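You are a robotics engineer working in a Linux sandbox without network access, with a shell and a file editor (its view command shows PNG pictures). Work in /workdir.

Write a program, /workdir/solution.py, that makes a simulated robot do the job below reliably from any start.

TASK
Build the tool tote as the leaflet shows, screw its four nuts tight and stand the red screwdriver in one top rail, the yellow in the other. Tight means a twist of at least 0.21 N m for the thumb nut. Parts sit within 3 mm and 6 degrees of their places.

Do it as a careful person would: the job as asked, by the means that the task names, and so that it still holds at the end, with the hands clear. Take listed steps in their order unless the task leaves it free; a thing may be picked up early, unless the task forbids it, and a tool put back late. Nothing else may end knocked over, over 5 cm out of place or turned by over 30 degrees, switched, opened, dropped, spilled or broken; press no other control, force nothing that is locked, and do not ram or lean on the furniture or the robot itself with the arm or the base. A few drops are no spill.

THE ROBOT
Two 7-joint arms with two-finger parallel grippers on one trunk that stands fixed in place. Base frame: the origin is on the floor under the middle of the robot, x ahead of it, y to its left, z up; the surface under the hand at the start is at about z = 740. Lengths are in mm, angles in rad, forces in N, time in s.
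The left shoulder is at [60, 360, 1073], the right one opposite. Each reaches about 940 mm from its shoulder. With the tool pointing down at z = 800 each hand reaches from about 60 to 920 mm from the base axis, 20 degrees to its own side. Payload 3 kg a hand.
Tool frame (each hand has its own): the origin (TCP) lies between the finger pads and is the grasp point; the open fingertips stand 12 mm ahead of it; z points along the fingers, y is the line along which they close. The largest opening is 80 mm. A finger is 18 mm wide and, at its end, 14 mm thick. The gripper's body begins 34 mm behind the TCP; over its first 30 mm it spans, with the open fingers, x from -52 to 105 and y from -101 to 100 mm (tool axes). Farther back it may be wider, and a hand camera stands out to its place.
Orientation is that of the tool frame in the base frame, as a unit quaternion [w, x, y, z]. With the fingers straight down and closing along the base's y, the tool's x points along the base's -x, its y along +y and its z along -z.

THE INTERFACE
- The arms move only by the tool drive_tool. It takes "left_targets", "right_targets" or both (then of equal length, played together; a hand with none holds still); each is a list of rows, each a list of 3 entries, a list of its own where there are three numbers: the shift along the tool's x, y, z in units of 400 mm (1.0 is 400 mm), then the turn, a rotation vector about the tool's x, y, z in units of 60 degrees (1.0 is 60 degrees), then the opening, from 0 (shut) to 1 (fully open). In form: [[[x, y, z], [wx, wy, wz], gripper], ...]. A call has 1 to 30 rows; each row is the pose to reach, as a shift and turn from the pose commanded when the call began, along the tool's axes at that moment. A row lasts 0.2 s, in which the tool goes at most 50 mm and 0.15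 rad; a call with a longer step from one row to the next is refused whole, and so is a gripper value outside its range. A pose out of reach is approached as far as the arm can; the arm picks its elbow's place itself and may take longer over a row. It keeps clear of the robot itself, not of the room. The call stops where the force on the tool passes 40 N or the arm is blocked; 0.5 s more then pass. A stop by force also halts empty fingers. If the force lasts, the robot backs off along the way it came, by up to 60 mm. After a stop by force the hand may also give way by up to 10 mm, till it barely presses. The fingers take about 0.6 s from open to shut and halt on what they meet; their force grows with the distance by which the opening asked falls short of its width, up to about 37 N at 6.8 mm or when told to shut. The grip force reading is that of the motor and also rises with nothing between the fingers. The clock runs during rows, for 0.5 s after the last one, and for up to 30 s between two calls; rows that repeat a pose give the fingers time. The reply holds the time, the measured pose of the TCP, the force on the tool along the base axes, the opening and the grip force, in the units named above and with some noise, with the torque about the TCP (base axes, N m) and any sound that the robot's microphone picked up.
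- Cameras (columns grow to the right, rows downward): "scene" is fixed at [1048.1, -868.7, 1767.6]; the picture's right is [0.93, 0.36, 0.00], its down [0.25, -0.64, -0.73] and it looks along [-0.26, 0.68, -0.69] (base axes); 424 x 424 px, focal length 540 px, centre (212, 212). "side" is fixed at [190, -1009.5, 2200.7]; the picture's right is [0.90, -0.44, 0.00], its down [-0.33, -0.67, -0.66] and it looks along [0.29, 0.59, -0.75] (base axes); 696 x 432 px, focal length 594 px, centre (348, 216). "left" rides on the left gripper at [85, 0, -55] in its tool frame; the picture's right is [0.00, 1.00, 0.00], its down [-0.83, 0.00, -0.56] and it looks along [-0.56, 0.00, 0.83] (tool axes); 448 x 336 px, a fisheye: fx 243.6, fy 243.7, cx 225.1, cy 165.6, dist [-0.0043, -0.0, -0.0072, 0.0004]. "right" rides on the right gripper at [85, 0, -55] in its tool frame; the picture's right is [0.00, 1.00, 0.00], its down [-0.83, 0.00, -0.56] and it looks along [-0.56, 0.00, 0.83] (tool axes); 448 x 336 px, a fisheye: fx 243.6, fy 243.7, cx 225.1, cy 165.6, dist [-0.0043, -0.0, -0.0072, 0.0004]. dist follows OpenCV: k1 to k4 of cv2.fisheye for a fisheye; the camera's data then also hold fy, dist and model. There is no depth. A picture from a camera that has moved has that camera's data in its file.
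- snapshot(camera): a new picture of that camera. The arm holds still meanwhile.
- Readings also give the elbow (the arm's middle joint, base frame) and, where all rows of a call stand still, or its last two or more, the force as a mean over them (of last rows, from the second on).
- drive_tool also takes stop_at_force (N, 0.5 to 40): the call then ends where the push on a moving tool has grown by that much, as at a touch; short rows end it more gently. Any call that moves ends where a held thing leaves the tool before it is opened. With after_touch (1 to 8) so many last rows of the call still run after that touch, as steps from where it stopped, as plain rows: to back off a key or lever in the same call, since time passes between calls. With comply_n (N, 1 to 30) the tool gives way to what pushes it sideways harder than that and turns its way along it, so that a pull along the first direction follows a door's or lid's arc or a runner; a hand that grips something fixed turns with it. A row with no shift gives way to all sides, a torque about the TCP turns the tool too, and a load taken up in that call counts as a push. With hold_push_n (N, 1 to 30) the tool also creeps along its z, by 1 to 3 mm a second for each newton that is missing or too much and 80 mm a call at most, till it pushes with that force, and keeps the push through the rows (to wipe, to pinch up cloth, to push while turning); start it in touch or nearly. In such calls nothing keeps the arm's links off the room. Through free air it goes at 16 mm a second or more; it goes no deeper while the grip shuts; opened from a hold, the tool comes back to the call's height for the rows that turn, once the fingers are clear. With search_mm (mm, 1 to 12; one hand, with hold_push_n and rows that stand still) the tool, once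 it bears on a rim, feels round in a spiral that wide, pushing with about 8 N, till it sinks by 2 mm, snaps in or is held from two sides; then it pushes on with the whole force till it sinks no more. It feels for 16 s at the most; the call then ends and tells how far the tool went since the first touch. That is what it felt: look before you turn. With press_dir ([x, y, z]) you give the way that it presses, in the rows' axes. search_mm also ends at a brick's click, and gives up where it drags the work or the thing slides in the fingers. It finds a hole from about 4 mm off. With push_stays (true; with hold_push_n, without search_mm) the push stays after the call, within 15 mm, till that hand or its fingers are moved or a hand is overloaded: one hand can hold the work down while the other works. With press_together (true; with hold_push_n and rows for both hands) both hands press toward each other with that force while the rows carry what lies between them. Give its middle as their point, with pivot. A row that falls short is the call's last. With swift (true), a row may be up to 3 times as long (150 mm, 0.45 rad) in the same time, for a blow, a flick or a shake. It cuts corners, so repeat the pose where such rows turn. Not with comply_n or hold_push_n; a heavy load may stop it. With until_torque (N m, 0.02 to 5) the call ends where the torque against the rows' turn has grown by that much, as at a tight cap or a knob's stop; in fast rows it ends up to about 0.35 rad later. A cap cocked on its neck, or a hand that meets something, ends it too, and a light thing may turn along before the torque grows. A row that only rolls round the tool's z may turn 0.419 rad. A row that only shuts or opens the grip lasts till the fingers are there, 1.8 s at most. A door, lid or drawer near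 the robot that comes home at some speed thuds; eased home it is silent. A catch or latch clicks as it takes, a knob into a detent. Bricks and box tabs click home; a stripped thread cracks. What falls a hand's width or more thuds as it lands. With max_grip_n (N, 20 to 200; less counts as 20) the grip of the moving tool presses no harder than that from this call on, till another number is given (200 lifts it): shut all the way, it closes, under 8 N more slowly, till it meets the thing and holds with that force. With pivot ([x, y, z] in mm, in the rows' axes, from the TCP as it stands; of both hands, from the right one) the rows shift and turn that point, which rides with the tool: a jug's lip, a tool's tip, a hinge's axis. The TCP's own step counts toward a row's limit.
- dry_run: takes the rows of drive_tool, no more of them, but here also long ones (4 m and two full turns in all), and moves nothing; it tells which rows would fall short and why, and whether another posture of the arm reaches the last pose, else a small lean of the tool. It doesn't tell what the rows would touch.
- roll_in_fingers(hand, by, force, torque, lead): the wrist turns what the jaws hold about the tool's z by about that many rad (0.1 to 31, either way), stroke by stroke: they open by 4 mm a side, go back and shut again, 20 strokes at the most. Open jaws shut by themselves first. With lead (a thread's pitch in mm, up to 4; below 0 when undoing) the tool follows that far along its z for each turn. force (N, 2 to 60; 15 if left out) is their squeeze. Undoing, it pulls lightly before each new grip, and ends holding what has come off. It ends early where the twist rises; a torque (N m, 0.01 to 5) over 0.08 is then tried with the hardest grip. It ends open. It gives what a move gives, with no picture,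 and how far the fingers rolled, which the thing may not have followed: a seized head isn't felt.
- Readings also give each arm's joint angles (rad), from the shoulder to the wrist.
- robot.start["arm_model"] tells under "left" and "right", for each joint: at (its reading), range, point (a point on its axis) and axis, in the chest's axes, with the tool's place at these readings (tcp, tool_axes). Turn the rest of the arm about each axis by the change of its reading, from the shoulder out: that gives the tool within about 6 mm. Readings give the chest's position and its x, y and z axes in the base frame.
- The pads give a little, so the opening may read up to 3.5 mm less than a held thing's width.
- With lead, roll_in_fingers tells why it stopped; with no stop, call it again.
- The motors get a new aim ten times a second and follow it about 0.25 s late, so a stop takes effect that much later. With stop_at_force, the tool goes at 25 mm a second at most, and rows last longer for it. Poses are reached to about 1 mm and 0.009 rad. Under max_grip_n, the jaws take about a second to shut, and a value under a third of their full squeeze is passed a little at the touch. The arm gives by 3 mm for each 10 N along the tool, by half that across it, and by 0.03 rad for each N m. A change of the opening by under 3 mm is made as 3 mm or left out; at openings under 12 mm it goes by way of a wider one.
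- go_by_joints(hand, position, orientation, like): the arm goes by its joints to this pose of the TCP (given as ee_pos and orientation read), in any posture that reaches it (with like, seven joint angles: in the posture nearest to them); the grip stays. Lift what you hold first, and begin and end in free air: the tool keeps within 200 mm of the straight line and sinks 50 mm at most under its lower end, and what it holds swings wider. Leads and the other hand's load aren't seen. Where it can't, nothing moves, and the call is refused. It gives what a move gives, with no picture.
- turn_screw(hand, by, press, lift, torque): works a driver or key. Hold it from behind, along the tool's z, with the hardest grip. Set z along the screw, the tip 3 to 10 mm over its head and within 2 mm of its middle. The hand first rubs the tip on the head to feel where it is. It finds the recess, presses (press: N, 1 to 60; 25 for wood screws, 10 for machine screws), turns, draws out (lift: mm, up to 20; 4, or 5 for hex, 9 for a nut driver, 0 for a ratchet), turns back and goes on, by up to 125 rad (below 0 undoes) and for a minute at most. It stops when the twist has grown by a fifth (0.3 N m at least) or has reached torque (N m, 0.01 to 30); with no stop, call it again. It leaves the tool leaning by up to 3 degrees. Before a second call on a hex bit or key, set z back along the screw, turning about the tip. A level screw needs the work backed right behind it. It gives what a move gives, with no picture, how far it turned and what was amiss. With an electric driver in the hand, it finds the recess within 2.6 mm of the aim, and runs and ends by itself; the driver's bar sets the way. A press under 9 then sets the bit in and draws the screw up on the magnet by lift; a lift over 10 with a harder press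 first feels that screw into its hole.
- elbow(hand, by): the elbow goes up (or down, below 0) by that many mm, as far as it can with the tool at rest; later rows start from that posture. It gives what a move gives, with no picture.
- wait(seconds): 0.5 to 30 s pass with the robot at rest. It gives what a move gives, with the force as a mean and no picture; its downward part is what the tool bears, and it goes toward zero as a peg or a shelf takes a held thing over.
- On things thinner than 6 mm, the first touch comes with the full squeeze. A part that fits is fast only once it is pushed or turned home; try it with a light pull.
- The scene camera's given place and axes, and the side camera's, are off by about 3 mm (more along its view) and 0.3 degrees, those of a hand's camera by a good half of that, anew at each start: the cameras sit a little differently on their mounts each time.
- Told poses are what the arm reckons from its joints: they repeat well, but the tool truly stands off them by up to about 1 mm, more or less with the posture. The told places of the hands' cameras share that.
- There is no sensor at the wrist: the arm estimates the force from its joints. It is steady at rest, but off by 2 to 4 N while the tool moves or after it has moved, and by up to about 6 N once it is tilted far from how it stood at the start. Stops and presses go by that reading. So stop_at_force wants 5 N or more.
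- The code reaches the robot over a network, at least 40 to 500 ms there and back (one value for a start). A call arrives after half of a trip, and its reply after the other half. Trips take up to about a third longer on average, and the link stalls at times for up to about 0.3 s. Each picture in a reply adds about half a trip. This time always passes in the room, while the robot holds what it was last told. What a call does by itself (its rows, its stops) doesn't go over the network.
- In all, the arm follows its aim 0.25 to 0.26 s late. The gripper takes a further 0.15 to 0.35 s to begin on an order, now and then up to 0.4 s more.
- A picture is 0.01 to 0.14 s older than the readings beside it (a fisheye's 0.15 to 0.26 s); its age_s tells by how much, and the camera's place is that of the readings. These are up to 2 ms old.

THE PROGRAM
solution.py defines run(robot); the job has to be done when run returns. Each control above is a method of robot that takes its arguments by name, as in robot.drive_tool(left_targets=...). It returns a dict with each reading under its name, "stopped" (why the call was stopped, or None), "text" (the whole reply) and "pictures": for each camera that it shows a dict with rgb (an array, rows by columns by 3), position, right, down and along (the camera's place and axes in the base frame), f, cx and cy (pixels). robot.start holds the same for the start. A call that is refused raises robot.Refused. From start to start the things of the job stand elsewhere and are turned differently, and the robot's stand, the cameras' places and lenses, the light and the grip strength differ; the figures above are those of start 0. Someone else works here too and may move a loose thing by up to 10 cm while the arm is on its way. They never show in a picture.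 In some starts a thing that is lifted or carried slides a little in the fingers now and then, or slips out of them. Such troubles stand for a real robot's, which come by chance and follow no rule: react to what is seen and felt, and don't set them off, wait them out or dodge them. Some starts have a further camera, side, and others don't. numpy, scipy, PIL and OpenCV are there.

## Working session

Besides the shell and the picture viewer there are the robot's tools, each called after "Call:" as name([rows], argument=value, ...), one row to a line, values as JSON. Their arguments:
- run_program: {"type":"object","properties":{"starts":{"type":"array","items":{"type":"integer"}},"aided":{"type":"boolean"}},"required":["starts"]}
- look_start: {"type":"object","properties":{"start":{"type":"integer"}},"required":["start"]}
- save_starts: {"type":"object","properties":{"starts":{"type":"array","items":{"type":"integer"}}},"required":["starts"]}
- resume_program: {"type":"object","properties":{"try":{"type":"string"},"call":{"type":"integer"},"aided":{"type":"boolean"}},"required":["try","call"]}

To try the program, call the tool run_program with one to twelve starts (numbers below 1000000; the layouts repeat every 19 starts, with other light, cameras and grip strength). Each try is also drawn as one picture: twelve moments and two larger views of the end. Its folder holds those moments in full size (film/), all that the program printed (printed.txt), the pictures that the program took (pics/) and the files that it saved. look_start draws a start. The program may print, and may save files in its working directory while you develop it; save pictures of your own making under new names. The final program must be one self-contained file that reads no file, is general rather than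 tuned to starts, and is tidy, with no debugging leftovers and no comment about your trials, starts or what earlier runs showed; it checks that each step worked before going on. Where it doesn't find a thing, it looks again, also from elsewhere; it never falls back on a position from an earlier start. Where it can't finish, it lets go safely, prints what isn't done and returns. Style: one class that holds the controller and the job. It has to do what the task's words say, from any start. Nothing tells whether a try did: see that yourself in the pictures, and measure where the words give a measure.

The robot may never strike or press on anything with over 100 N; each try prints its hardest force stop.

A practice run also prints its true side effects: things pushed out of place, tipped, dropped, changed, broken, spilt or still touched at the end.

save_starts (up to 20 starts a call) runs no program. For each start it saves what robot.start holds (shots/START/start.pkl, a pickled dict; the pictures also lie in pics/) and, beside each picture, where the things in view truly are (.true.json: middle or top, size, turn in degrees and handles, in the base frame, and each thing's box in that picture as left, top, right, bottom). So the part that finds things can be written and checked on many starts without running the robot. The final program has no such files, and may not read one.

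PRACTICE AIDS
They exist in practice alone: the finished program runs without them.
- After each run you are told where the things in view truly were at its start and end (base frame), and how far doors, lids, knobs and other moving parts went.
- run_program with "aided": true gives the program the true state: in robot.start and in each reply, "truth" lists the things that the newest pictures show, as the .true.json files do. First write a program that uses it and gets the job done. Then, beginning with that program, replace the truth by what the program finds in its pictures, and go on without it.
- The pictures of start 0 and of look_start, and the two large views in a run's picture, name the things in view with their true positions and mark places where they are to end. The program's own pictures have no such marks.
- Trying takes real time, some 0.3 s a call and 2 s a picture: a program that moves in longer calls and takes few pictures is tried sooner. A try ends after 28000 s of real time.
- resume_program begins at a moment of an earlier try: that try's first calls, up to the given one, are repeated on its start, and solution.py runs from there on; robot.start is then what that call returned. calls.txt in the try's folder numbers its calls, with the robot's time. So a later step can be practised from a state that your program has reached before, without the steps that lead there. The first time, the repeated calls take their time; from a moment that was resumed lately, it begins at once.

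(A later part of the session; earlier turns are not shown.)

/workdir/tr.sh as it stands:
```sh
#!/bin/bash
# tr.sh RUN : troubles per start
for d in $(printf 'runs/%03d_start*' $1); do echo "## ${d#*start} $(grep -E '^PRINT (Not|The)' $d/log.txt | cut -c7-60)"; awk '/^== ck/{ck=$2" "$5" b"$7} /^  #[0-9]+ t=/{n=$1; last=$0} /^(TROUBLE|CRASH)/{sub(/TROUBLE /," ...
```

Call:
run_program(starts=[0,2,3,6,7,9,10,12,13,16], aided=true)

```text
start 0: the program ran to its end; ended at 1246 s after 651 calls; force stops 0; side effects: none; picture: runs/023_start0/film.png
truly, at the start (base frame, mm): tote floor middle [696.0, 125.0, 793.0], turned -81.0 degrees; slotted corner post middle [865.0, 174.0, 777.0], turned -139.0 degrees; slotted corner post middle [608.0, -67.0, 777.0], turned 81.0 degrees; slotted corner post middle [690.0, -371.0, 777.0], turned 4.0 degrees; slotted corner post middle [550.0, 5.0, 777.0], turned -50.0 degrees; long side board middle [723.0, 466.0, 781.0], turned -79.0 degrees; short end board middle [613.0, 373.0, 781.0], turned -79.0 degrees; notched divider middle [675.0, 383.0, 783.0], turned -79.0 degrees; long side board middle [785.0, 477.0, 781.0], turned -79.0 degrees; short end board middle [586.0, 511.0, 781.0], turned -79.0 degrees; notched divider middle [648.0, 525.0, 783.0], turned -79.0 degrees; handle board middle [847.0, 489.0, 820.0], turned -79.0 degrees; top rail middle [719.0, -100.0, 745.0], turned -82.0 degrees; short screwdriver middle [753.0, -293.0, 812.0], turned -61.0 degrees; top rail middle [877.0, -77.0, 745.0], turned 11.0 degrees; short screwdriver middle [710.0, -217.0, 812.0], turned -61.0 degrees
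truly, at the end (base frame, mm): tote floor middle [648.0, 11.0, 793.0], turned -72.0 degrees; slotted corner post middle [741.0, -79.0, 791.0], turned -162.0 degrees; slotted corner post middle [627.0, -116.0, 791.0], turned 108.0 degrees; slotted corner post middle [556.0, 103.0, 791.0], turned 18.0 degrees; slotted corner post middle [669.0, 140.0, 791.0], turned -72.0 degrees; long side board middle [705.0, 30.0, 793.0], turned -72.0 degrees; short end board middle [613.0, 121.0, 793.0], turned -162.0 degrees; notched divider middle [658.0, -17.0, 791.0], turned -162.0 degrees; long side board middle [592.0, -7.0, 793.0], turned 108.0 degrees; short end board middle [685.0, -98.0, 793.0], turned -162.0 degrees; notched divider middle [640.0, 40.0, 791.0], turned -162.0 degrees; handle board middle [649.0, 11.0, 828.0], turned -72.0 degrees; top rail middle [672.0, -348.0, 745.0], turned -150.0 degrees; short screwdriver middle [751.0, -292.0, 812.0], turned -60.0 degrees; top rail middle [852.0, -133.0, 745.0], turned -30.0 degrees; short screwdriver middle [710.0, -215.0, 812.0], turned -61.0 degrees

start 2: the program ran to its end; ended at 2299 s after 1146 calls; force stops 0; side effects: none; picture: runs/023_start2/film.png
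truly, at the start (base frame, mm): tote floor middle [815.0, 77.0, 793.0], turned 96.0 degrees; slotted corner post middle [652.0, 104.0, 777.0], turned 80.0 degrees; slotted corner post middle [610.0, 24.0, 777.0], turned 129.0 degrees; slotted corner post middle [650.0, -73.0, 777.0], turned -15.0 degrees; slotted corner post middle [638.0, -421.0, 777.0], turned 25.0 degrees; long side board middle [707.0, 398.0, 781.0], turned -81.0 degrees; short end board middle [593.0, 310.0, 781.0], turned -81.0 degrees; notched divider middle [656.0, 317.0, 783.0], turned -81.0 degrees; long side board middle [770.0, 408.0, 781.0], turned -81.0 degrees; short end board middle [572.0, 448.0, 781.0], turned -81.0 degrees; notched divider middle [634.0, 460.0, 783.0], turned -81.0 degrees; handle board middle [832.0, 417.0, 820.0], turned -81.0 degrees; top rail middle [665.0, -166.0, 745.0], turned 90.0 degrees; short screwdriver middle [876.0, -301.0, 812.0], turned -91.0 degrees; top rail middle [719.0, -238.0, 745.0], turned -91.0 degrees; short screwdriver middle [878.0, -213.0, 812.0], turned -91.0 degrees
truly, at the end (base frame, mm): tote floor middle [636.0, -31.0, 793.0], turned 88.0 degrees; slotted corner post middle [691.0, -149.0, 791.0], turned 86.0 degrees; slotted corner post middle [580.0, 86.0, 791.0], turned 86.0 degrees; slotted corner post middle [571.0, -143.0, 791.0], turned -1.0 degrees; slotted corner post middle [700.0, 81.0, 791.0], turned 89.0 degrees; long side board middle [575.0, -29.0, 793.0], turned -92.0 degrees; short end board middle [630.0, -146.0, 793.0], turned -2.0 degrees; notched divider middle [638.0, 8.0, 761.0], turned -3.0 degrees; long side board middle [697.0, -33.0, 793.0], turned -92.0 degrees; short end board middle [641.0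, 83.0, 793.0], turned -2.0 degrees; notched divider middle [634.0, -61.0, 791.0], turned -3.0 degrees; handle board middle [608.0, -419.0, 814.0], turned 0.0 degrees; top rail middle [773.0, -431.0, 745.0], turned -90.0 degrees; short screwdriver middle [876.0, -301.0, 812.0], turned -91.0 degrees; top rail middle [719.0, -238.0, 745.0], turned -91.0 degrees; short screwdriver middle [878.0, -213.0, 812.0], turned -91.0 degrees

start 3: the program ran to its end; ended at 993 s after 615 calls; force stops 0; side effects: none; picture: runs/023_start3/film.png
truly, at the start (base frame, mm): tote floor middle [720.0, 44.0, 793.0], turned 175.0 degrees; slotted corner post middle [552.0, -130.0, 777.0], turned -17.0 degrees; slotted corner post middle [801.0, -295.0, 777.0], turned -92.0 degrees; slotted corner post middle [884.0, -86.0, 777.0], turned 32.0 degrees; slotted corner post middle [758.0, -88.0, 777.0], turned 106.0 degrees; long side board middle [722.0, 360.0, 781.0], turned -92.0 degrees; short end board middle [594.0, 294.0, 781.0], turned -92.0 degrees; notched divider middle [657.0, 290.0, 783.0], turned -92.0 degrees; long side board middle [785.0, 358.0, 781.0], turned -92.0 degrees; short end board middle [598.0, 434.0, 781.0], turned -92.0 degrees; notched divider middle [661.0, 434.0, 783.0], turned -92.0 degrees; handle board middle [848.0, 356.0, 820.0], turned -92.0 degrees; top rail middle [722.0, -150.0, 745.0], turned 91.0 degrees; short screwdriver middle [882.0, -384.0, 812.0], turned -92.0 degrees; top rail middle [746.0, -220.0, 745.0], turned -89.0 degrees; short screwdriver middle [886.0, -296.0, 812.0], turned -92.0 degrees
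truly, at the end (base frame, mm): tote floor middle [639.0, -38.0, 793.0], turned 93.0 degrees; slotted corner post middle [692.0, 80.0, 791.0], turned -88.0 degrees; slotted corner post middle [585.0, -157.0, 791.0], turned -86.0 degrees; slotted corner post middle [705.0, -149.0, 791.0], turned 94.0 degrees; slotted corner post middle [572.0, 73.0, 791.0], turned 3.0 degrees; long side board middle [578.0, -41.0, 793.0], turned -87.0 degrees; short end board middle [646.0, -152.0, 793.0], turned -176.0 degrees; notched divider middle [688.0, 189.0, 755.0], turned -113.0 degrees; long side board middle [698.0, -35.0, 793.0], turned 94.0 degrees; short end board middle [632.0, 77.0, 793.0], turned -176.0 degrees; notched divider middle [640.0, -68.0, 791.0], turned -176.0 degrees; handle board middle [638.0, -38.0, 828.0], turned -87.0 degrees; top rail middle [613.0, -347.0, 745.0], turned 120.0 degrees; short screwdriver middle [882.0, -384.0, 812.0], turned -92.0 degrees; top rail middle [746.0, -220.0, 745.0], turned -89.0 degrees; short screwdriver middle [886.0, -296.0, 812.0], turned -92.0 degrees

start 6: the program ran to its end; ended at 1961 s after 1027 calls; force stops 0; side effects: none; picture: runs/023_start6/film.png
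truly, at the start (base frame, mm): tote floor middle [669.0, 160.0, 793.0], turned -178.0 degrees; slotted corner post middle [603.0, -269.0, 777.0], turned 131.0 degrees; slotted corner post middle [559.0, -106.0, 777.0], turned -33.0 degrees; slotted corner post middle [598.0, 20.0, 777.0], turned -101.0 degrees; slotted corner post middle [703.0, -263.0, 777.0], turned 159.0 degrees; long side board middle [719.0, 506.0, 781.0], turned -104.0 degrees; short end board middle [580.0, 470.0, 781.0], turned -104.0 degrees; notched divider middle [640.0, 452.0, 783.0], turned -104.0 degrees; long side board middle [780.0, 490.0, 781.0], turned -104.0 degrees; short end board middle [615.0, 605.0, 781.0], turned -104.0 degrees; notched divider middle [676.0, 592.0, 783.0], turned -104.0 degrees; handle board middle [841.0, 475.0, 820.0], turned -104.0 degrees; top rail middle [798.0, -27.0, 745.0], turned 117.0 degrees; short screwdriver middle [865.0, -224.0, 812.0], turned -125.0 degrees; top rail middle [686.0, -168.0, 745.0], turned 83.0 degrees; short screwdriver middle [915.0, -152.0, 812.0], turned -125.0 degrees
truly, at the end (base frame, mm): tote floor middle [617.0, 27.0, 793.0], turned -93.0 degrees; slotted corner post middle [683.0, 138.0, 791.0], turned 177.0 degrees; slotted corner post middle [670.0, -92.0, 791.0], turned 87.0 degrees; slotted corner post middle [550.0, -85.0, 791.0], turned -3.0 degrees; slotted corner post middle [563.0, 145.0, 791.0], turned 177.0 degrees; long side board middle [556.0, 31.0, 793.0], turned -93.0 degrees; short end board middle [611.0, -39.0, 761.0], turned 177.0 degrees; notched divider middle [620.0, 228.0, 777.0], turned -147.0 degrees; long side board middle [776.0, 411.0, 763.0], turned -105.0 degrees; short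 end board middle [623.0, 142.0, 793.0], turned 177.0 degrees; notched divider middle [676.0, 592.0, 783.0], turned -105.0 degrees; handle board middle [847.0, 473.0, 820.0], turned -105.0 degrees; top rail middle [710.0, -361.0, 745.0], turned -120.0 degrees; short screwdriver middle [865.0, -224.0, 812.0], turned -125.0 degrees; top rail middle [686.0, -168.0, 745.0], turned 83.0 degrees; short screwdriver middle [915.0, -152.0, 812.0], turned -125.0 degrees

start 7: the program ran to its end; ended at 1496 s after 755 calls; force stops 0; side effects: none; picture: runs/023_start7/film.png
truly, at the start (base frame, mm): tote floor middle [766.0, 2.0, 793.0], turned -176.0 degrees; slotted corner post middle [888.0, -260.0, 777.0], turned -77.0 degrees; slotted corner post middle [567.0, -380.0, 777.0], turned 25.0 degrees; slotted corner post middle [655.0, -559.0, 777.0], turned -123.0 degrees; slotted corner post middle [587.0, -102.0, 777.0], turned -49.0 degrees; long side board middle [720.0, 280.0, 781.0], turned -76.0 degrees; short end board middle [614.0, 182.0, 781.0], turned -76.0 degrees; notched divider middle [676.0, 195.0, 783.0], turned -76.0 degrees; long side board middle [781.0, 296.0, 781.0], turned -76.0 degrees; short end board middle [581.0, 318.0, 781.0], turned -76.0 degrees; notched divider middle [641.0, 335.0, 783.0], turned -76.0 degrees; handle board middle [842.0, 311.0, 820.0], turned -76.0 degrees; top rail middle [704.0, -251.0, 745.0], turned 79.0 degrees; short screwdriver middle [773.0, -507.0, 812.0], turned -96.0 degrees; top rail middle [714.0, -347.0, 745.0], turned -93.0 degrees; short screwdriver middle [781.0, -420.0, 812.0], turned -96.0 degrees
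truly, at the end (base frame, mm): tote floor middle [617.0, -92.0, 793.0], turned -92.0 degrees; slotted corner post middle [681.0, 20.0, 791.0], turned 88.0 degrees; slotted corner post middle [671.0, -209.0, 791.0], turned 88.0 degrees; slotted corner post middle [562.0, 26.0, 791.0], turned -92.0 degrees; slotted corner post middle [552.0, -204.0, 791.0], turned 0.0 degrees; long side board middle [676.0, -95.0, 793.0], turned -92.0 degrees; short end board middle [612.0, -207.0, 793.0], turned -3.0 degrees; notched divider middle [618.0, -62.0, 791.0], turned -3.0 degrees; long side board middle [557.0, -90.0, 793.0], turned -93.0 degrees; short end board middle [622.0, 23.0, 793.0], turned -3.0 degrees; notched divider middle [616.0, -122.0, 791.0], turned -2.0 degrees; handle board middle [731.0, 35.0, 798.0], turned -66.0 degrees; top rail middle [612.0, -422.0, 745.0], turned 61.0 degrees; short screwdriver middle [773.0, -507.0, 812.0], turned -96.0 degrees; top rail middle [714.0, -347.0, 745.0], turned -93.0 degrees; short screwdriver middle [781.0, -420.0, 812.0], turned -96.0 degrees

start 9: the program ran to its end; ended at 1177 s after 673 calls; force stops 0; side effects: tote divider on the floor; picture: runs/023_start9/film.png
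truly, at the start (base frame, mm): tote floor middle [737.0, 170.0, 793.0], turned -17.0 degrees; slotted corner post middle [669.0, 13.0, 777.0], turned -82.0 degrees; slotted corner post middle [654.0, -226.0, 777.0], turned -80.0 degrees; slotted corner post middle [588.0, -165.0, 777.0], turned -130.0 degrees; slotted corner post middle [755.0, -360.0, 777.0], turned 58.0 degrees; long side board middle [714.0, 475.0, 781.0], turned -98.0 degrees; short end board middle [579.0, 423.0, 781.0], turned -98.0 degrees; notched divider middle [641.0, 412.0, 783.0], turned -98.0 degrees; long side board middle [776.0, 467.0, 781.0], turned -98.0 degrees; short end board middle [598.0, 562.0, 781.0], turned -98.0 degrees; notched divider middle [661.0, 555.0, 783.0], turned -98.0 degrees; handle board middle [839.0, 458.0, 820.0], turned -98.0 degrees; top rail middle [847.0, -51.0, 745.0], turned 87.0 degrees; short screwdriver middle [801.0, -287.0, 812.0], turned -82.0 degrees; top rail middle [667.0, -92.0, 745.0], turned -94.0 degrees; short screwdriver middle [789.0, -201.0, 812.0], turned -82.0 degrees
truly, at the end (base frame, mm): tote floor middle [618.0, 7.0, 793.0], turned 88.0 degrees; slotted corner post middle [553.0, -106.0, 791.0], turned 0.0 degrees; slotted corner post middle [682.0, 119.0, 791.0], turned -2.0 degrees; slotted corner post middle [673.0, -111.0, 791.0], turned -2.0 degrees; slotted corner post middle [563.0, 124.0, 791.0], turned -4.0 degrees; long side board middle [677.0, 3.0, 793.0], turned -92.0 degrees; short end board middle [613.0, -109.0, 793.0], turned 177.0 degrees; notched divider middle [617.0, -24.0, 791.0], turned 178.0 degrees; long side board middle [558.0, 9.0, 793.0], turned 88.0 degrees; short end board middle [623.0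, 121.0, 793.0], turned 178.0 degrees; notched divider middle [714.0, 356.0, 3.0], turned -17.0 degrees; handle board middle [839.0, 458.0, 820.0], turned -98.0 degrees; top rail middle [828.0, -109.0, 745.0], turned 60.0 degrees; short screwdriver middle [800.0, -286.0, 812.0], turned -82.0 degrees; top rail middle [623.0, -407.0, 745.0], turned -90.0 degrees; short screwdriver middle [787.0, -200.0, 812.0], turned -81.0 degrees

start 10: the program ran to its end; ended at 1720 s after 984 calls; force stops 0; side effects: none; picture: runs/023_start10/film.png
truly, at the start (base frame, mm): tote floor middle [730.0, 150.0, 793.0], turned -90.0 degrees; slotted corner post middle [679.0, -78.0, 777.0], turned 157.0 degrees; slotted corner post middle [638.0, -293.0, 777.0], turned -124.0 degrees; slotted corner post middle [736.0, -240.0, 777.0], turned 173.0 degrees; slotted corner post middle [667.0, -224.0, 777.0], turned 103.0 degrees; long side board middle [763.0, 471.0, 781.0], turned -85.0 degrees; short end board middle [643.0, 391.0, 781.0], turned -85.0 degrees; notched divider middle [706.0, 394.0, 783.0], turned -85.0 degrees; long side board middle [826.0, 476.0, 781.0], turned -85.0 degrees; short end board middle [632.0, 530.0, 781.0], turned -85.0 degrees; notched divider middle [694.0, 537.0, 783.0], turned -85.0 degrees; handle board middle [889.0, 481.0, 820.0], turned -85.0 degrees; top rail middle [573.0, 215.0, 745.0], turned -176.0 degrees; short screwdriver middle [831.0, -189.0, 812.0], turned -104.0 degrees; top rail middle [590.0, -141.0, 745.0], turned 170.0 degrees; short screwdriver middle [852.0, -104.0, 812.0], turned -104.0 degrees
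truly, at the end (base frame, mm): tote floor middle [616.0, -13.0, 793.0], turned -90.0 degrees; slotted corner post middle [555.0, -127.0, 791.0], turned -179.0 degrees; slotted corner post middle [676.0, -128.0, 791.0], turned -91.0 degrees; slotted corner post middle [557.0, 103.0, 791.0], turned 178.0 degrees; slotted corner post middle [678.0, 102.0, 791.0], turned 180.0 degrees; long side board middle [677.0, -14.0, 793.0], turned -90.0 degrees; short end board middle [616.0, -127.0, 793.0], turned -1.0 degrees; notched divider middle [616.0, -12.0, 761.0], turned -116.0 degrees; long side board middle [555.0, -11.0, 793.0], turned -90.0 degrees; short end board middle [617.0, 102.0, 793.0], turned 0.0 degrees; notched divider middle [630.0, -27.0, 800.0], turned -172.0 degrees; handle board middle [888.0, 481.0, 820.0], turned -85.0 degrees; top rail middle [780.0, -338.0, 745.0], turned 150.0 degrees; short screwdriver middle [831.0, -189.0, 812.0], turned -104.0 degrees; top rail middle [613.0, -432.0, 745.0], turned -90.0 degrees; short screwdriver middle [852.0, -104.0, 812.0], turned -104.0 degrees

start 12: the program ran to its end; ended at 851 s after 390 calls; force stops 0; side effects: none; picture: runs/023_start12/film.png
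truly, at the start (base frame, mm): tote floor middle [732.0, 120.0, 793.0], turned -12.0 degrees; slotted corner post middle [563.0, -350.0, 777.0], turned 36.0 degrees; slotted corner post middle [879.0, -197.0, 777.0], turned 178.0 degrees; slotted corner post middle [776.0, -472.0, 777.0], turned -131.0 degrees; slotted corner post middle [723.0, -360.0, 777.0], turned -8.0 degrees; long side board middle [742.0, 401.0, 781.0], turned -99.0 degrees; short end board middle [607.0, 351.0, 781.0], turned -99.0 degrees; notched divider middle [669.0, 340.0, 783.0], turned -99.0 degrees; long side board middle [804.0, 392.0, 781.0], turned -99.0 degrees; short end board middle [628.0, 489.0, 781.0], turned -99.0 degrees; notched divider middle [690.0, 482.0, 783.0], turned -99.0 degrees; handle board middle [867.0, 383.0, 820.0], turned -99.0 degrees; top rail middle [701.0, -74.0, 745.0], turned -73.0 degrees; short screwdriver middle [917.0, -366.0, 812.0], turned -93.0 degrees; top rail middle [772.0, -232.0, 745.0], turned -91.0 degrees; short screwdriver middle [922.0, -278.0, 812.0], turned -93.0 degrees
truly, at the end (base frame, mm): tote floor middle [663.0, 9.0, 793.0], turned -65.0 degrees; slotted corner post middle [670.0, 138.0, 791.0], turned 23.0 degrees; slotted corner post middle [766.0, -71.0, 791.0], turned -65.0 degrees; slotted corner post middle [657.0, -121.0, 791.0], turned -155.0 degrees; slotted corner post middle [560.0, 88.0, 791.0], turned -65.0 degrees; long side board middle [742.0, 401.0, 781.0], turned -99.0 degrees; short end board middle [639.0, 308.0, 772.0], turned -99.0 degrees; notched divider middle [672.0, 339.0, 783.0], turned -99.0 degrees; long side board middle [804.0, 392.0, 781.0], turned -99.0 degrees; short end board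 middle [628.0, 489.0, 781.0], turned -99.0 degrees; notched divider middle [690.0, 482.0, 783.0], turned -99.0 degrees; handle board middle [867.0, 383.0, 820.0], turned -99.0 degrees; top rail middle [612.0, -336.0, 745.0], turned -150.0 degrees; short screwdriver middle [917.0, -366.0, 812.0], turned -93.0 degrees; top rail middle [772.0, -232.0, 745.0], turned -91.0 degrees; short screwdriver middle [922.0, -278.0, 812.0], turned -93.0 degrees

start 13: the program ran to its end; ended at 1718 s after 823 calls; force stops 0; side effects: none; picture: runs/023_start13/film.png
truly, at the start (base frame, mm): tote floor middle [722.0, 66.0, 793.0], turned -178.0 degrees; slotted corner post middle [842.0, -368.0, 777.0], turned -21.0 degrees; slotted corner post middle [861.0, -72.0, 777.0], turned 2.0 degrees; slotted corner post middle [590.0, -376.0, 777.0], turned -169.0 degrees; slotted corner post middle [782.0, -74.0, 777.0], turned -127.0 degrees; long side board middle [718.0, 339.0, 781.0], turned -94.0 degrees; short end board middle [588.0, 278.0, 781.0], turned -94.0 degrees; notched divider middle [650.0, 272.0, 783.0], turned -94.0 degrees; long side board middle [781.0, 335.0, 781.0], turned -94.0 degrees; short end board middle [597.0, 418.0, 781.0], turned -94.0 degrees; notched divider middle [660.0, 415.0, 783.0], turned -94.0 degrees; handle board middle [844.0, 331.0, 820.0], turned -94.0 degrees; top rail middle [784.0, -169.0, 745.0], turned 95.0 degrees; short screwdriver middle [927.0, -315.0, 812.0], turned -76.0 degrees; top rail middle [719.0, -301.0, 745.0], turned 150.0 degrees; short screwdriver middle [906.0, -230.0, 812.0], turned -76.0 degrees
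truly, at the end (base frame, mm): tote floor middle [658.0, 8.0, 793.0], turned -74.0 degrees; slotted corner post middle [569.0, 102.0, 791.0], turned -72.0 degrees; slotted corner post middle [684.0, 135.0, 791.0], turned 16.0 degrees; slotted corner post middle [747.0, -85.0, 791.0], turned -74.0 degrees; slotted corner post middle [633.0, -119.0, 791.0], turned -74.0 degrees; long side board middle [715.0, 25.0, 793.0], turned -74.0 degrees; short end board middle [690.0, -102.0, 793.0], turned -163.0 degrees; notched divider middle [650.0, 38.0, 791.0], turned 16.0 degrees; long side board middle [601.0, -9.0, 793.0], turned 106.0 degrees; short end board middle [626.0, 119.0, 793.0], turned -165.0 degrees; notched divider middle [667.0, -21.0, 791.0], turned -164.0 degrees; handle board middle [717.0, 149.0, 806.0], turned -83.0 degrees; top rail middle [784.0, -169.0, 745.0], turned 95.0 degrees; short screwdriver middle [927.0, -315.0, 812.0], turned -76.0 degrees; top rail middle [719.0, -301.0, 745.0], turned 150.0 degrees; short screwdriver middle [906.0, -230.0, 812.0], turned -76.0 degrees

start 16: the program ran to its end; ended at 1023 s after 576 calls; force stops 0; side effects: none; picture: runs/023_start16/film.png
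truly, at the start (base frame, mm): tote floor middle [705.0, 59.0, 793.0], turned 14.0 degrees; slotted corner post middle [593.0, -344.0, 777.0], turned -168.0 degrees; slotted corner post middle [577.0, -216.0, 777.0], turned -6.0 degrees; slotted corner post middle [679.0, -443.0, 777.0], turned 164.0 degrees; slotted corner post middle [618.0, -137.0, 777.0], turned 64.0 degrees; long side board middle [710.0, 360.0, 781.0], turned -94.0 degrees; short end board middle [580.0, 298.0, 781.0], turned -94.0 degrees; notched divider middle [643.0, 292.0, 783.0], turned -94.0 degrees; long side board middle [773.0, 356.0, 781.0], turned -94.0 degrees; short end board middle [589.0, 438.0, 781.0], turned -94.0 degrees; notched divider middle [652.0, 436.0, 783.0], turned -94.0 degrees; handle board middle [836.0, 352.0, 820.0], turned -94.0 degrees; top rail middle [749.0, -115.0, 745.0], turned 89.0 degrees; short screwdriver middle [929.0, -311.0, 812.0], turned -90.0 degrees; top rail middle [715.0, -250.0, 745.0], turned 145.0 degrees; short screwdriver middle [929.0, -223.0, 812.0], turned -90.0 degrees
truly, at the end (base frame, mm): tote floor middle [638.0, -13.0, 793.0], turned 86.0 degrees; slotted corner post middle [705.0, 98.0, 791.0], turned 176.0 degrees; slotted corner post middle [570.0, -124.0, 791.0], turned 88.0 degrees; slotted corner post middle [585.0, 106.0, 791.0], turned 176.0 degrees; slotted corner post middle [690.0, -132.0, 791.0], turned -4.0 degrees; long side board middle [577.0, -8.0, 793.0], turned -94.0 degrees; short end board middle [630.0, -128.0, 793.0], turned 176.0 degrees; notched divider middle [635.0, -43.0, 791.0], turned 177.0 degrees; long side board middle [697.0, -16.0, 793.0], turned 86.0 degrees; short end board middle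 [645.0, 102.0, 793.0], turned -3.0 degrees; notched divider middle [639.0, 17.0, 791.0], turned 176.0 degrees; handle board middle [638.0, -13.0, 828.0], turned -94.0 degrees; top rail middle [828.0, -313.0, 745.0], turned 0.0 degrees; short screwdriver middle [929.0, -311.0, 812.0], turned -90.0 degrees; top rail middle [715.0, -250.0, 745.0], turned 145.0 degrees; short screwdriver middle [929.0, -223.0, 812.0], turned -90.0 degrees
```

```bash
cd /workdir; ./tr.sh 23 | sed 's/put_in>bring_over>travel>_drop_drive//; s/_build>//; s/take_stock>survey//; s/ t=[0-9.]*//' | cut -c1-140
```

```text
## 0 The run ends at rail
  ck16 b7 #353 a long board was dropped at row 21 of 31 _
  ck20 b8 #452 a divider was dropped at row 2 of 17 _
## 10 The run ends at rail
  ck3 b1 #111 a thumb nut is not where it was _bring_floor>clear_way>put_aside>pick>take_hold>come_to>sight
  ck9 b4 #253 a short board was dropped at row 1 of 24 _
  ck11 b5 #328 a short board was dropped at row 1 of 20 _
  ck15 b7 #443 a long board was dropped at row 17 of 33 _
  ck17 b8 #526 a divider was dropped at row 18 of 18 _
  ck18 b8 #568 the fingers met something on the way to a divider _<genexpr>>rescue>pick>take_hold
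  ck19 b8 #621 the fingers did not close on a divider _<genexpr>>rescue>pick>take_hold+
  ck20 b8 #672 GIVING UP divider
  ck21 b9 #721 a divider was dropped at row 20 of 25 _
  ck22 b9 #766 a divider is not where it was _<genexpr>>rescue>slide>come_to>sight
  ck23 b9 #807 a divider can't be brought to its place _step
  ck23 b9 #807 GIVING UP divider
  ck24 b10 #851 the fingers met something on the way to a handle board _put_in>bring_over>pick>take_hold+++
  ck27 b10 #981 GIVING UP handle
## 12 The run ends at short
  ck6 b4 #187 a short board was dropped at row 3 of 21 _
  ck7 b4 #283 the fingers did not close on a short board _<genexpr>>rescue>pick>take_hold++
  ck9 b4 #387 GIVING UP short
## 13 The run ends at rail
  ck9 b6 #235 a long board was dropped at row 5 of 16 _
  ck12 b7 #330 a long board was dropped at row 29 of 29 _
  ck15 b8 #412 a divider was dropped at row 4 of 15 _
  ck16 b8 #501 the fingers did not close on a divider _<genexpr>>rescue>pick>take_hold+
  ck22 b10 #772 a handle board was dropped at row 8 of 18 _
  ck23 b10 #819 a handle board can't be brought to its place _step
  ck23 b10 #819 GIVING UP handle
## 16 The run ends at rail
  ck0 b0 #67 a corner post slipped out of the fingers _>drive>check_grips
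  ck13 b6 #337 a long board was dropped at row 1 of 19 _
  ck18 b9 #480 a divider was dropped at row 12 of 20 _
## 2 The run ends at handle
  ck8 b5 #218 a short board was dropped at row 1 of 18 _
  ck13 b8 #364 a divider was dropped at row 11 of 19 _
  ck14 b8 #413 a divider that had fallen was drawn into the open _<genexpr>>rescue>slide
  ck15 b8 #535 a divider does not go into its place _put_in
  ck17 b9 #572 a divider can't be brought to its place _step
  ck18 b9 #679 the fingers did not close on a divider _<genexpr>>rescue>pick>take_hold
  ck18 b9 #679 GIVING UP divider
  ck19 b10 #727 a handle board was dropped at row 7 of 22 _
  ck22 b10 #895 a handle board does not go into its place _go_on_with>put_in++
  ck24 b10 #1136 GIVING UP handle
## 3 The run ends at rail
  ck7 b4 #218 a short board was dropped at row 20 of 22 _
  ck12 b8 #361 a divider was dropped at row 3 of 18 _
  ck13 b8 #405 the fingers did not close on a divider _put_in>bring_over>pick>take_hold++
  ck15 b8 #495 GIVING UP divider
  ck16 b9 #544 a divider was dropped at row 21 of 22 _
## 6 The run ends at divider
  ck8 b4 #219 a short board was dropped at row 18 of 24 _
  ck10 b6 #340 a long board was dropped at row 15 of 23 _
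  ck15 b7 #448 a long board was dropped at row 7 of 30 _
  ck16 b7 #496 the fingers did not close on a long board _<genexpr>>rescue>pick>take_hold++
  ck18 b7 #612 GIVING UP long
  ck19 b8 #659 a divider slipped out of the fingers _>drive>check_grips
  ck20 b8 #800 a divider does not go into its place _put_in
  ck21 b8 #905 a divider does not go into its place _go_on_with>put_in+
  ck22 b8 #1016 GIVING UP divider
## 7 The run ends at rail
  ck6 b4 #181 a short board was dropped at row 17 of 19 _
  ck9 b5 #302 a short board was dropped at row 2 of 16 _
  ck11 b6 #378 a long board was dropped at row 1 of 18 _
  ck17 b10 #556 a handle board was dropped at row 13 of 21 _
  ck18 b10 #661 the fingers did not close on a handle board _<genexpr>>rescue>pick>take_hold
  ck19 b10 #752 a handle board can't be brought to its place _step
  ck19 b10 #752 GIVING UP handle
## 9 The run ends at divider
  ck17 b9 #398 a divider was dropped at row 3 of 22 _
  ck18 b9 #560 a divider does not go into its place _put_in
  ck19 b9 #645 a divider does not go into its place _go_on_with>put_in
  ck20 b9 #663 a divider is held the wrong way _go_on_with
  ck20 b9 #663 GIVING UP divider
```

```bash
cd /workdir && wc -l src/* && cat tr.sh bt.sh lg.sh mk.sh
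```

```text
   201 src/10_geometry.py
   310 src/20_parts.py
   166 src/30_vision.py
   181 src/35_find.py
    88 src/40_paths.py
   220 src/50_arms.py
   336 src/55_look.py
   249 src/60_plan.py
   288 src/65_handle.py
    90 src/70_nuts.py
   157 src/80_job.py
    25 src/dev.txt
  2311 total
#!/bin/bash
# tr.sh RUN : troubles per start
for d in $(printf 'runs/%03d_start*' $1); do echo "## ${d#*start} $(grep -E '^PRINT (Not|The)' $d/log.txt | cut -c7-60)"; awk '/^== ck/{ck=$2" "$5" b"$7} /^  #[0-9]+ t=/{n=$1; last=$0} /^(TROUBLE|CRASH)/{sub(/TROUBLE /,""); sub(/build>/,""); sub(/step>/,""); s=$0; if (s==p) printf "+"; else printf "%s  %s %s %s", (p?"\n":""), ck, n, s; p=s} END{if(p) print ""}' $d/log.txt | cut -c1-170; done
#!/bin/bash
# bt.sh RUN START PATTERN N [K]: N lines before the K-th trouble that matches
f=$(printf 'runs/%03d_start%d/log.txt' $1 $2)
n=$(grep -n "^TROUBLE.*$3" $f | sed -n "${5:-1}p" | cut -d: -f1)
sed -n "$((n-$4-1)),$((n-2))p" $f | sed -e 's/  #/#/' -e 's/ drive / /' -e 's/stopped in row \([0-9]*\) (\w* hand): the force on the tool changed by as much.*/STOP r\1/' -e 's/ T=\[[^]]*\]//' -e 's/, /,/g' -e 's/  */ /g' | cut -c1-150
#!/bin/bash
# lg.sh RUN START FROM_PATTERN [NLINES] : compact log
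f=$(printf 'runs/%03d_start%d/log.txt' $1 $2)
grep -A${4:-40} -m1 -- "$3" $f | sed -e 's/  #/#/' -e 's/ drive / /' -e 's/stopped in row \([0-9]*\) (\w* hand): the force on the tool changed by as much.*/STOP r\1/' -e 's/ T=\[[^]]*\]//' -e 's/, /,/g' | cut -c1-${5:-170}
#!/bin/bash
# mk.sh [tail]  -> dev build with src/dev.txt + tail ; mk.sh final -> clean build
cd /workdir
if [ "$1" = final ]; then cat src/*.py > solution.py; else cat src/*.py src/dev.txt $1 > solution.py; fi
python -m py_compile solution.py && wc -l solution.py
```

```bash
cd /workdir && ./tr.sh 23 2>&1 | cut -c1-220 | head -150
```

```text
## 0 The run ends at rail
  ck16 t=640.0 b7 #353 a long board was dropped at row 21 of 31 _put_in>bring_over>travel>_drop_drive
  ck20 t=826.6 b8 #452 a divider was dropped at row 2 of 17 _put_in>bring_over>travel>_drop_drive
## 10 The run ends at rail
  ck3 t=187.0 b1 #111 a thumb nut is not where it was _bring_floor>clear_way>put_aside>pick>take_hold>come_to>sight
  ck9 t=420.5 b4 #253 a short board was dropped at row 1 of 24 _put_in>bring_over>travel>_drop_drive
  ck11 t=537.8 b5 #328 a short board was dropped at row 1 of 20 _put_in>bring_over>travel>_drop_drive
  ck15 t=723.8 b7 #443 a long board was dropped at row 17 of 33 _put_in>bring_over>travel>_drop_drive
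  ck17 t=866.5 b8 #526 a divider was dropped at row 18 of 18 _put_in>bring_over>travel>_drop_drive
  ck18 t=938.7 b8 #568 the fingers met something on the way to a divider _<genexpr>>rescue>pick>take_hold
  ck19 t=1045.0 b8 #621 the fingers did not close on a divider _<genexpr>>rescue>pick>take_hold+
  ck20 t=1148.4 b8 #672 GIVING UP divider
  ck21 t=1214.6 b9 #721 a divider was dropped at row 20 of 25 _put_in>bring_over>travel>_drop_drive
  ck22 t=1334.2 b9 #766 a divider is not where it was _<genexpr>>rescue>slide>come_to>sight
  ck23 t=1433.1 b9 #807 a divider can't be brought to its place _step
  ck23 t=1433.1 b9 #807 GIVING UP divider
  ck24 t=1482.4 b10 #851 the fingers met something on the way to a handle board _put_in>bring_over>pick>take_hold+++
  ck27 t=1692.4 b10 #981 GIVING UP handle
## 12 The run ends at short
  ck6 t=362.9 b4 #187 a short board was dropped at row 3 of 21 _put_in>bring_over>travel>_drop_drive
  ck7 t=599.6 b4 #283 the fingers did not close on a short board _<genexpr>>rescue>pick>take_hold++
  ck9 t=828.9 b4 #387 GIVING UP short
## 13 The run ends at rail
  ck9 t=441.4 b6 #235 a long board was dropped at row 5 of 16 _put_in>bring_over>travel>_drop_drive
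  ck12 t=640.7 b7 #330 a long board was dropped at row 29 of 29 _put_in>bring_over>travel>_drop_drive
  ck15 t=780.4 b8 #412 a divider was dropped at row 4 of 15 _put_in>bring_over>travel>_drop_drive
  ck16 t=964.9 b8 #501 the fingers did not close on a divider _<genexpr>>rescue>pick>take_hold+
  ck22 t=1567.8 b10 #772 a handle board was dropped at row 8 of 18 _put_in>bring_over>travel>_drop_drive
  ck23 t=1710.6 b10 #819 a handle board can't be brought to its place _step
  ck23 t=1710.6 b10 #819 GIVING UP handle
## 16 The run ends at rail
  ck0 t=94.4 b0 #67 a corner post slipped out of the fingers _put_in>bring_over>travel>_drop_drive>drive>check_grips
  ck13 t=595.8 b6 #337 a long board was dropped at row 1 of 19 _put_in>bring_over>travel>_drop_drive
  ck18 t=822.3 b9 #480 a divider was dropped at row 12 of 20 _put_in>bring_over>travel>_drop_drive
## 2 The run ends at handle
  ck8 t=449.8 b5 #218 a short board was dropped at row 1 of 18 _put_in>bring_over>travel>_drop_drive
  ck13 t=739.9 b8 #364 a divider was dropped at row 11 of 19 _put_in>bring_over>travel>_drop_drive
  ck14 t=866.3 b8 #413 a divider that had fallen was drawn into the open _<genexpr>>rescue>slide
  ck15 t=990.8 b8 #535 a divider does not go into its place _put_in
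  ck17 t=1200.2 b9 #572 a divider can't be brought to its place _step
  ck18 t=1462.6 b9 #679 the fingers did not close on a divider _<genexpr>>rescue>pick>take_hold
  ck18 t=1462.6 b9 #679 GIVING UP divider
  ck19 t=1545.1 b10 #727 a handle board was dropped at row 7 of 22 _put_in>bring_over>travel>_drop_drive
  ck22 t=1742.8 b10 #895 a handle board does not go into its place _go_on_with>put_in++
  ck24 t=2128.1 b10 #1136 GIVING UP handle
## 3 The run ends at rail
  ck7 t=327.8 b4 #218 a short board was dropped at row 20 of 22 _put_in>bring_over>travel>_drop_drive
  ck12 t=559.8 b8 #361 a divider was dropped at row 3 of 18 _put_in>bring_over>travel>_drop_drive
  ck13 t=627.4 b8 #405 the fingers did not close on a divider _put_in>bring_over>pick>take_hold++
  ck15 t=774.2 b8 #495 GIVING UP divider
  ck16 t=847.1 b9 #544 a divider was dropped at row 21 of 22 _put_in>bring_over>travel>_drop_drive
## 6 The run ends at divider
  ck8 t=431.0 b4 #219 a short board was dropped at row 18 of 24 _put_in>bring_over>travel>_drop_drive
  ck10 t=684.1 b6 #340 a long board was dropped at row 15 of 23 _put_in>bring_over>travel>_drop_drive
  ck15 t=917.2 b7 #448 a long board was dropped at row 7 of 30 _put_in>bring_over>travel>_drop_drive
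  ck16 t=1026.0 b7 #496 the fingers did not close on a long board _<genexpr>>rescue>pick>take_hold++
  ck18 t=1290.4 b7 #612 GIVING UP long
  ck19 t=1366.4 b8 #659 a divider slipped out of the fingers _put_in>bring_over>travel>_drop_drive>drive>check_grips
  ck20 t=1495.2 b8 #800 a divider does not go into its place _put_in
  ck21 t=1666.6 b8 #905 a divider does not go into its place _go_on_with>put_in+
  ck22 t=1812.5 b8 #1016 GIVING UP divider
## 7 The run ends at rail
  ck6 t=328.0 b4 #181 a short board was dropped at row 17 of 19 _put_in>bring_over>travel>_drop_drive
  ck9 t=567.3 b5 #302 a short board was dropped at row 2 of 16 _put_in>bring_over>travel>_drop_drive
  ck11 t=699.4 b6 #378 a long board was dropped at row 1 of 18 _put_in>bring_over>travel>_drop_drive
  ck17 t=1004.2 b10 #556 a handle board was dropped at row 13 of 21 _put_in>bring_over>travel>_drop_drive
  ck18 t=1260.8 b10 #661 the fingers did not close on a handle board _<genexpr>>rescue>pick>take_hold
  ck19 t=1489.8 b10 #752 a handle board can't be brought to its place _step
  ck19 t=1489.8 b10 #752 GIVING UP handle
## 9 The run ends at divider
  ck17 t=753.2 b9 #398 a divider was dropped at row 3 of 22 _put_in>bring_over>travel>_drop_drive
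  ck18 t=834.2 b9 #560 a divider does not go into its place _put_in
  ck19 t=1027.4 b9 #645 a divider does not go into its place _go_on_with>put_in
  ck20 t=1149.5 b9 #663 a divider is held the wrong way _go_on_with
  ck20 t=1149.5 b9 #663 GIVING UP divider
```

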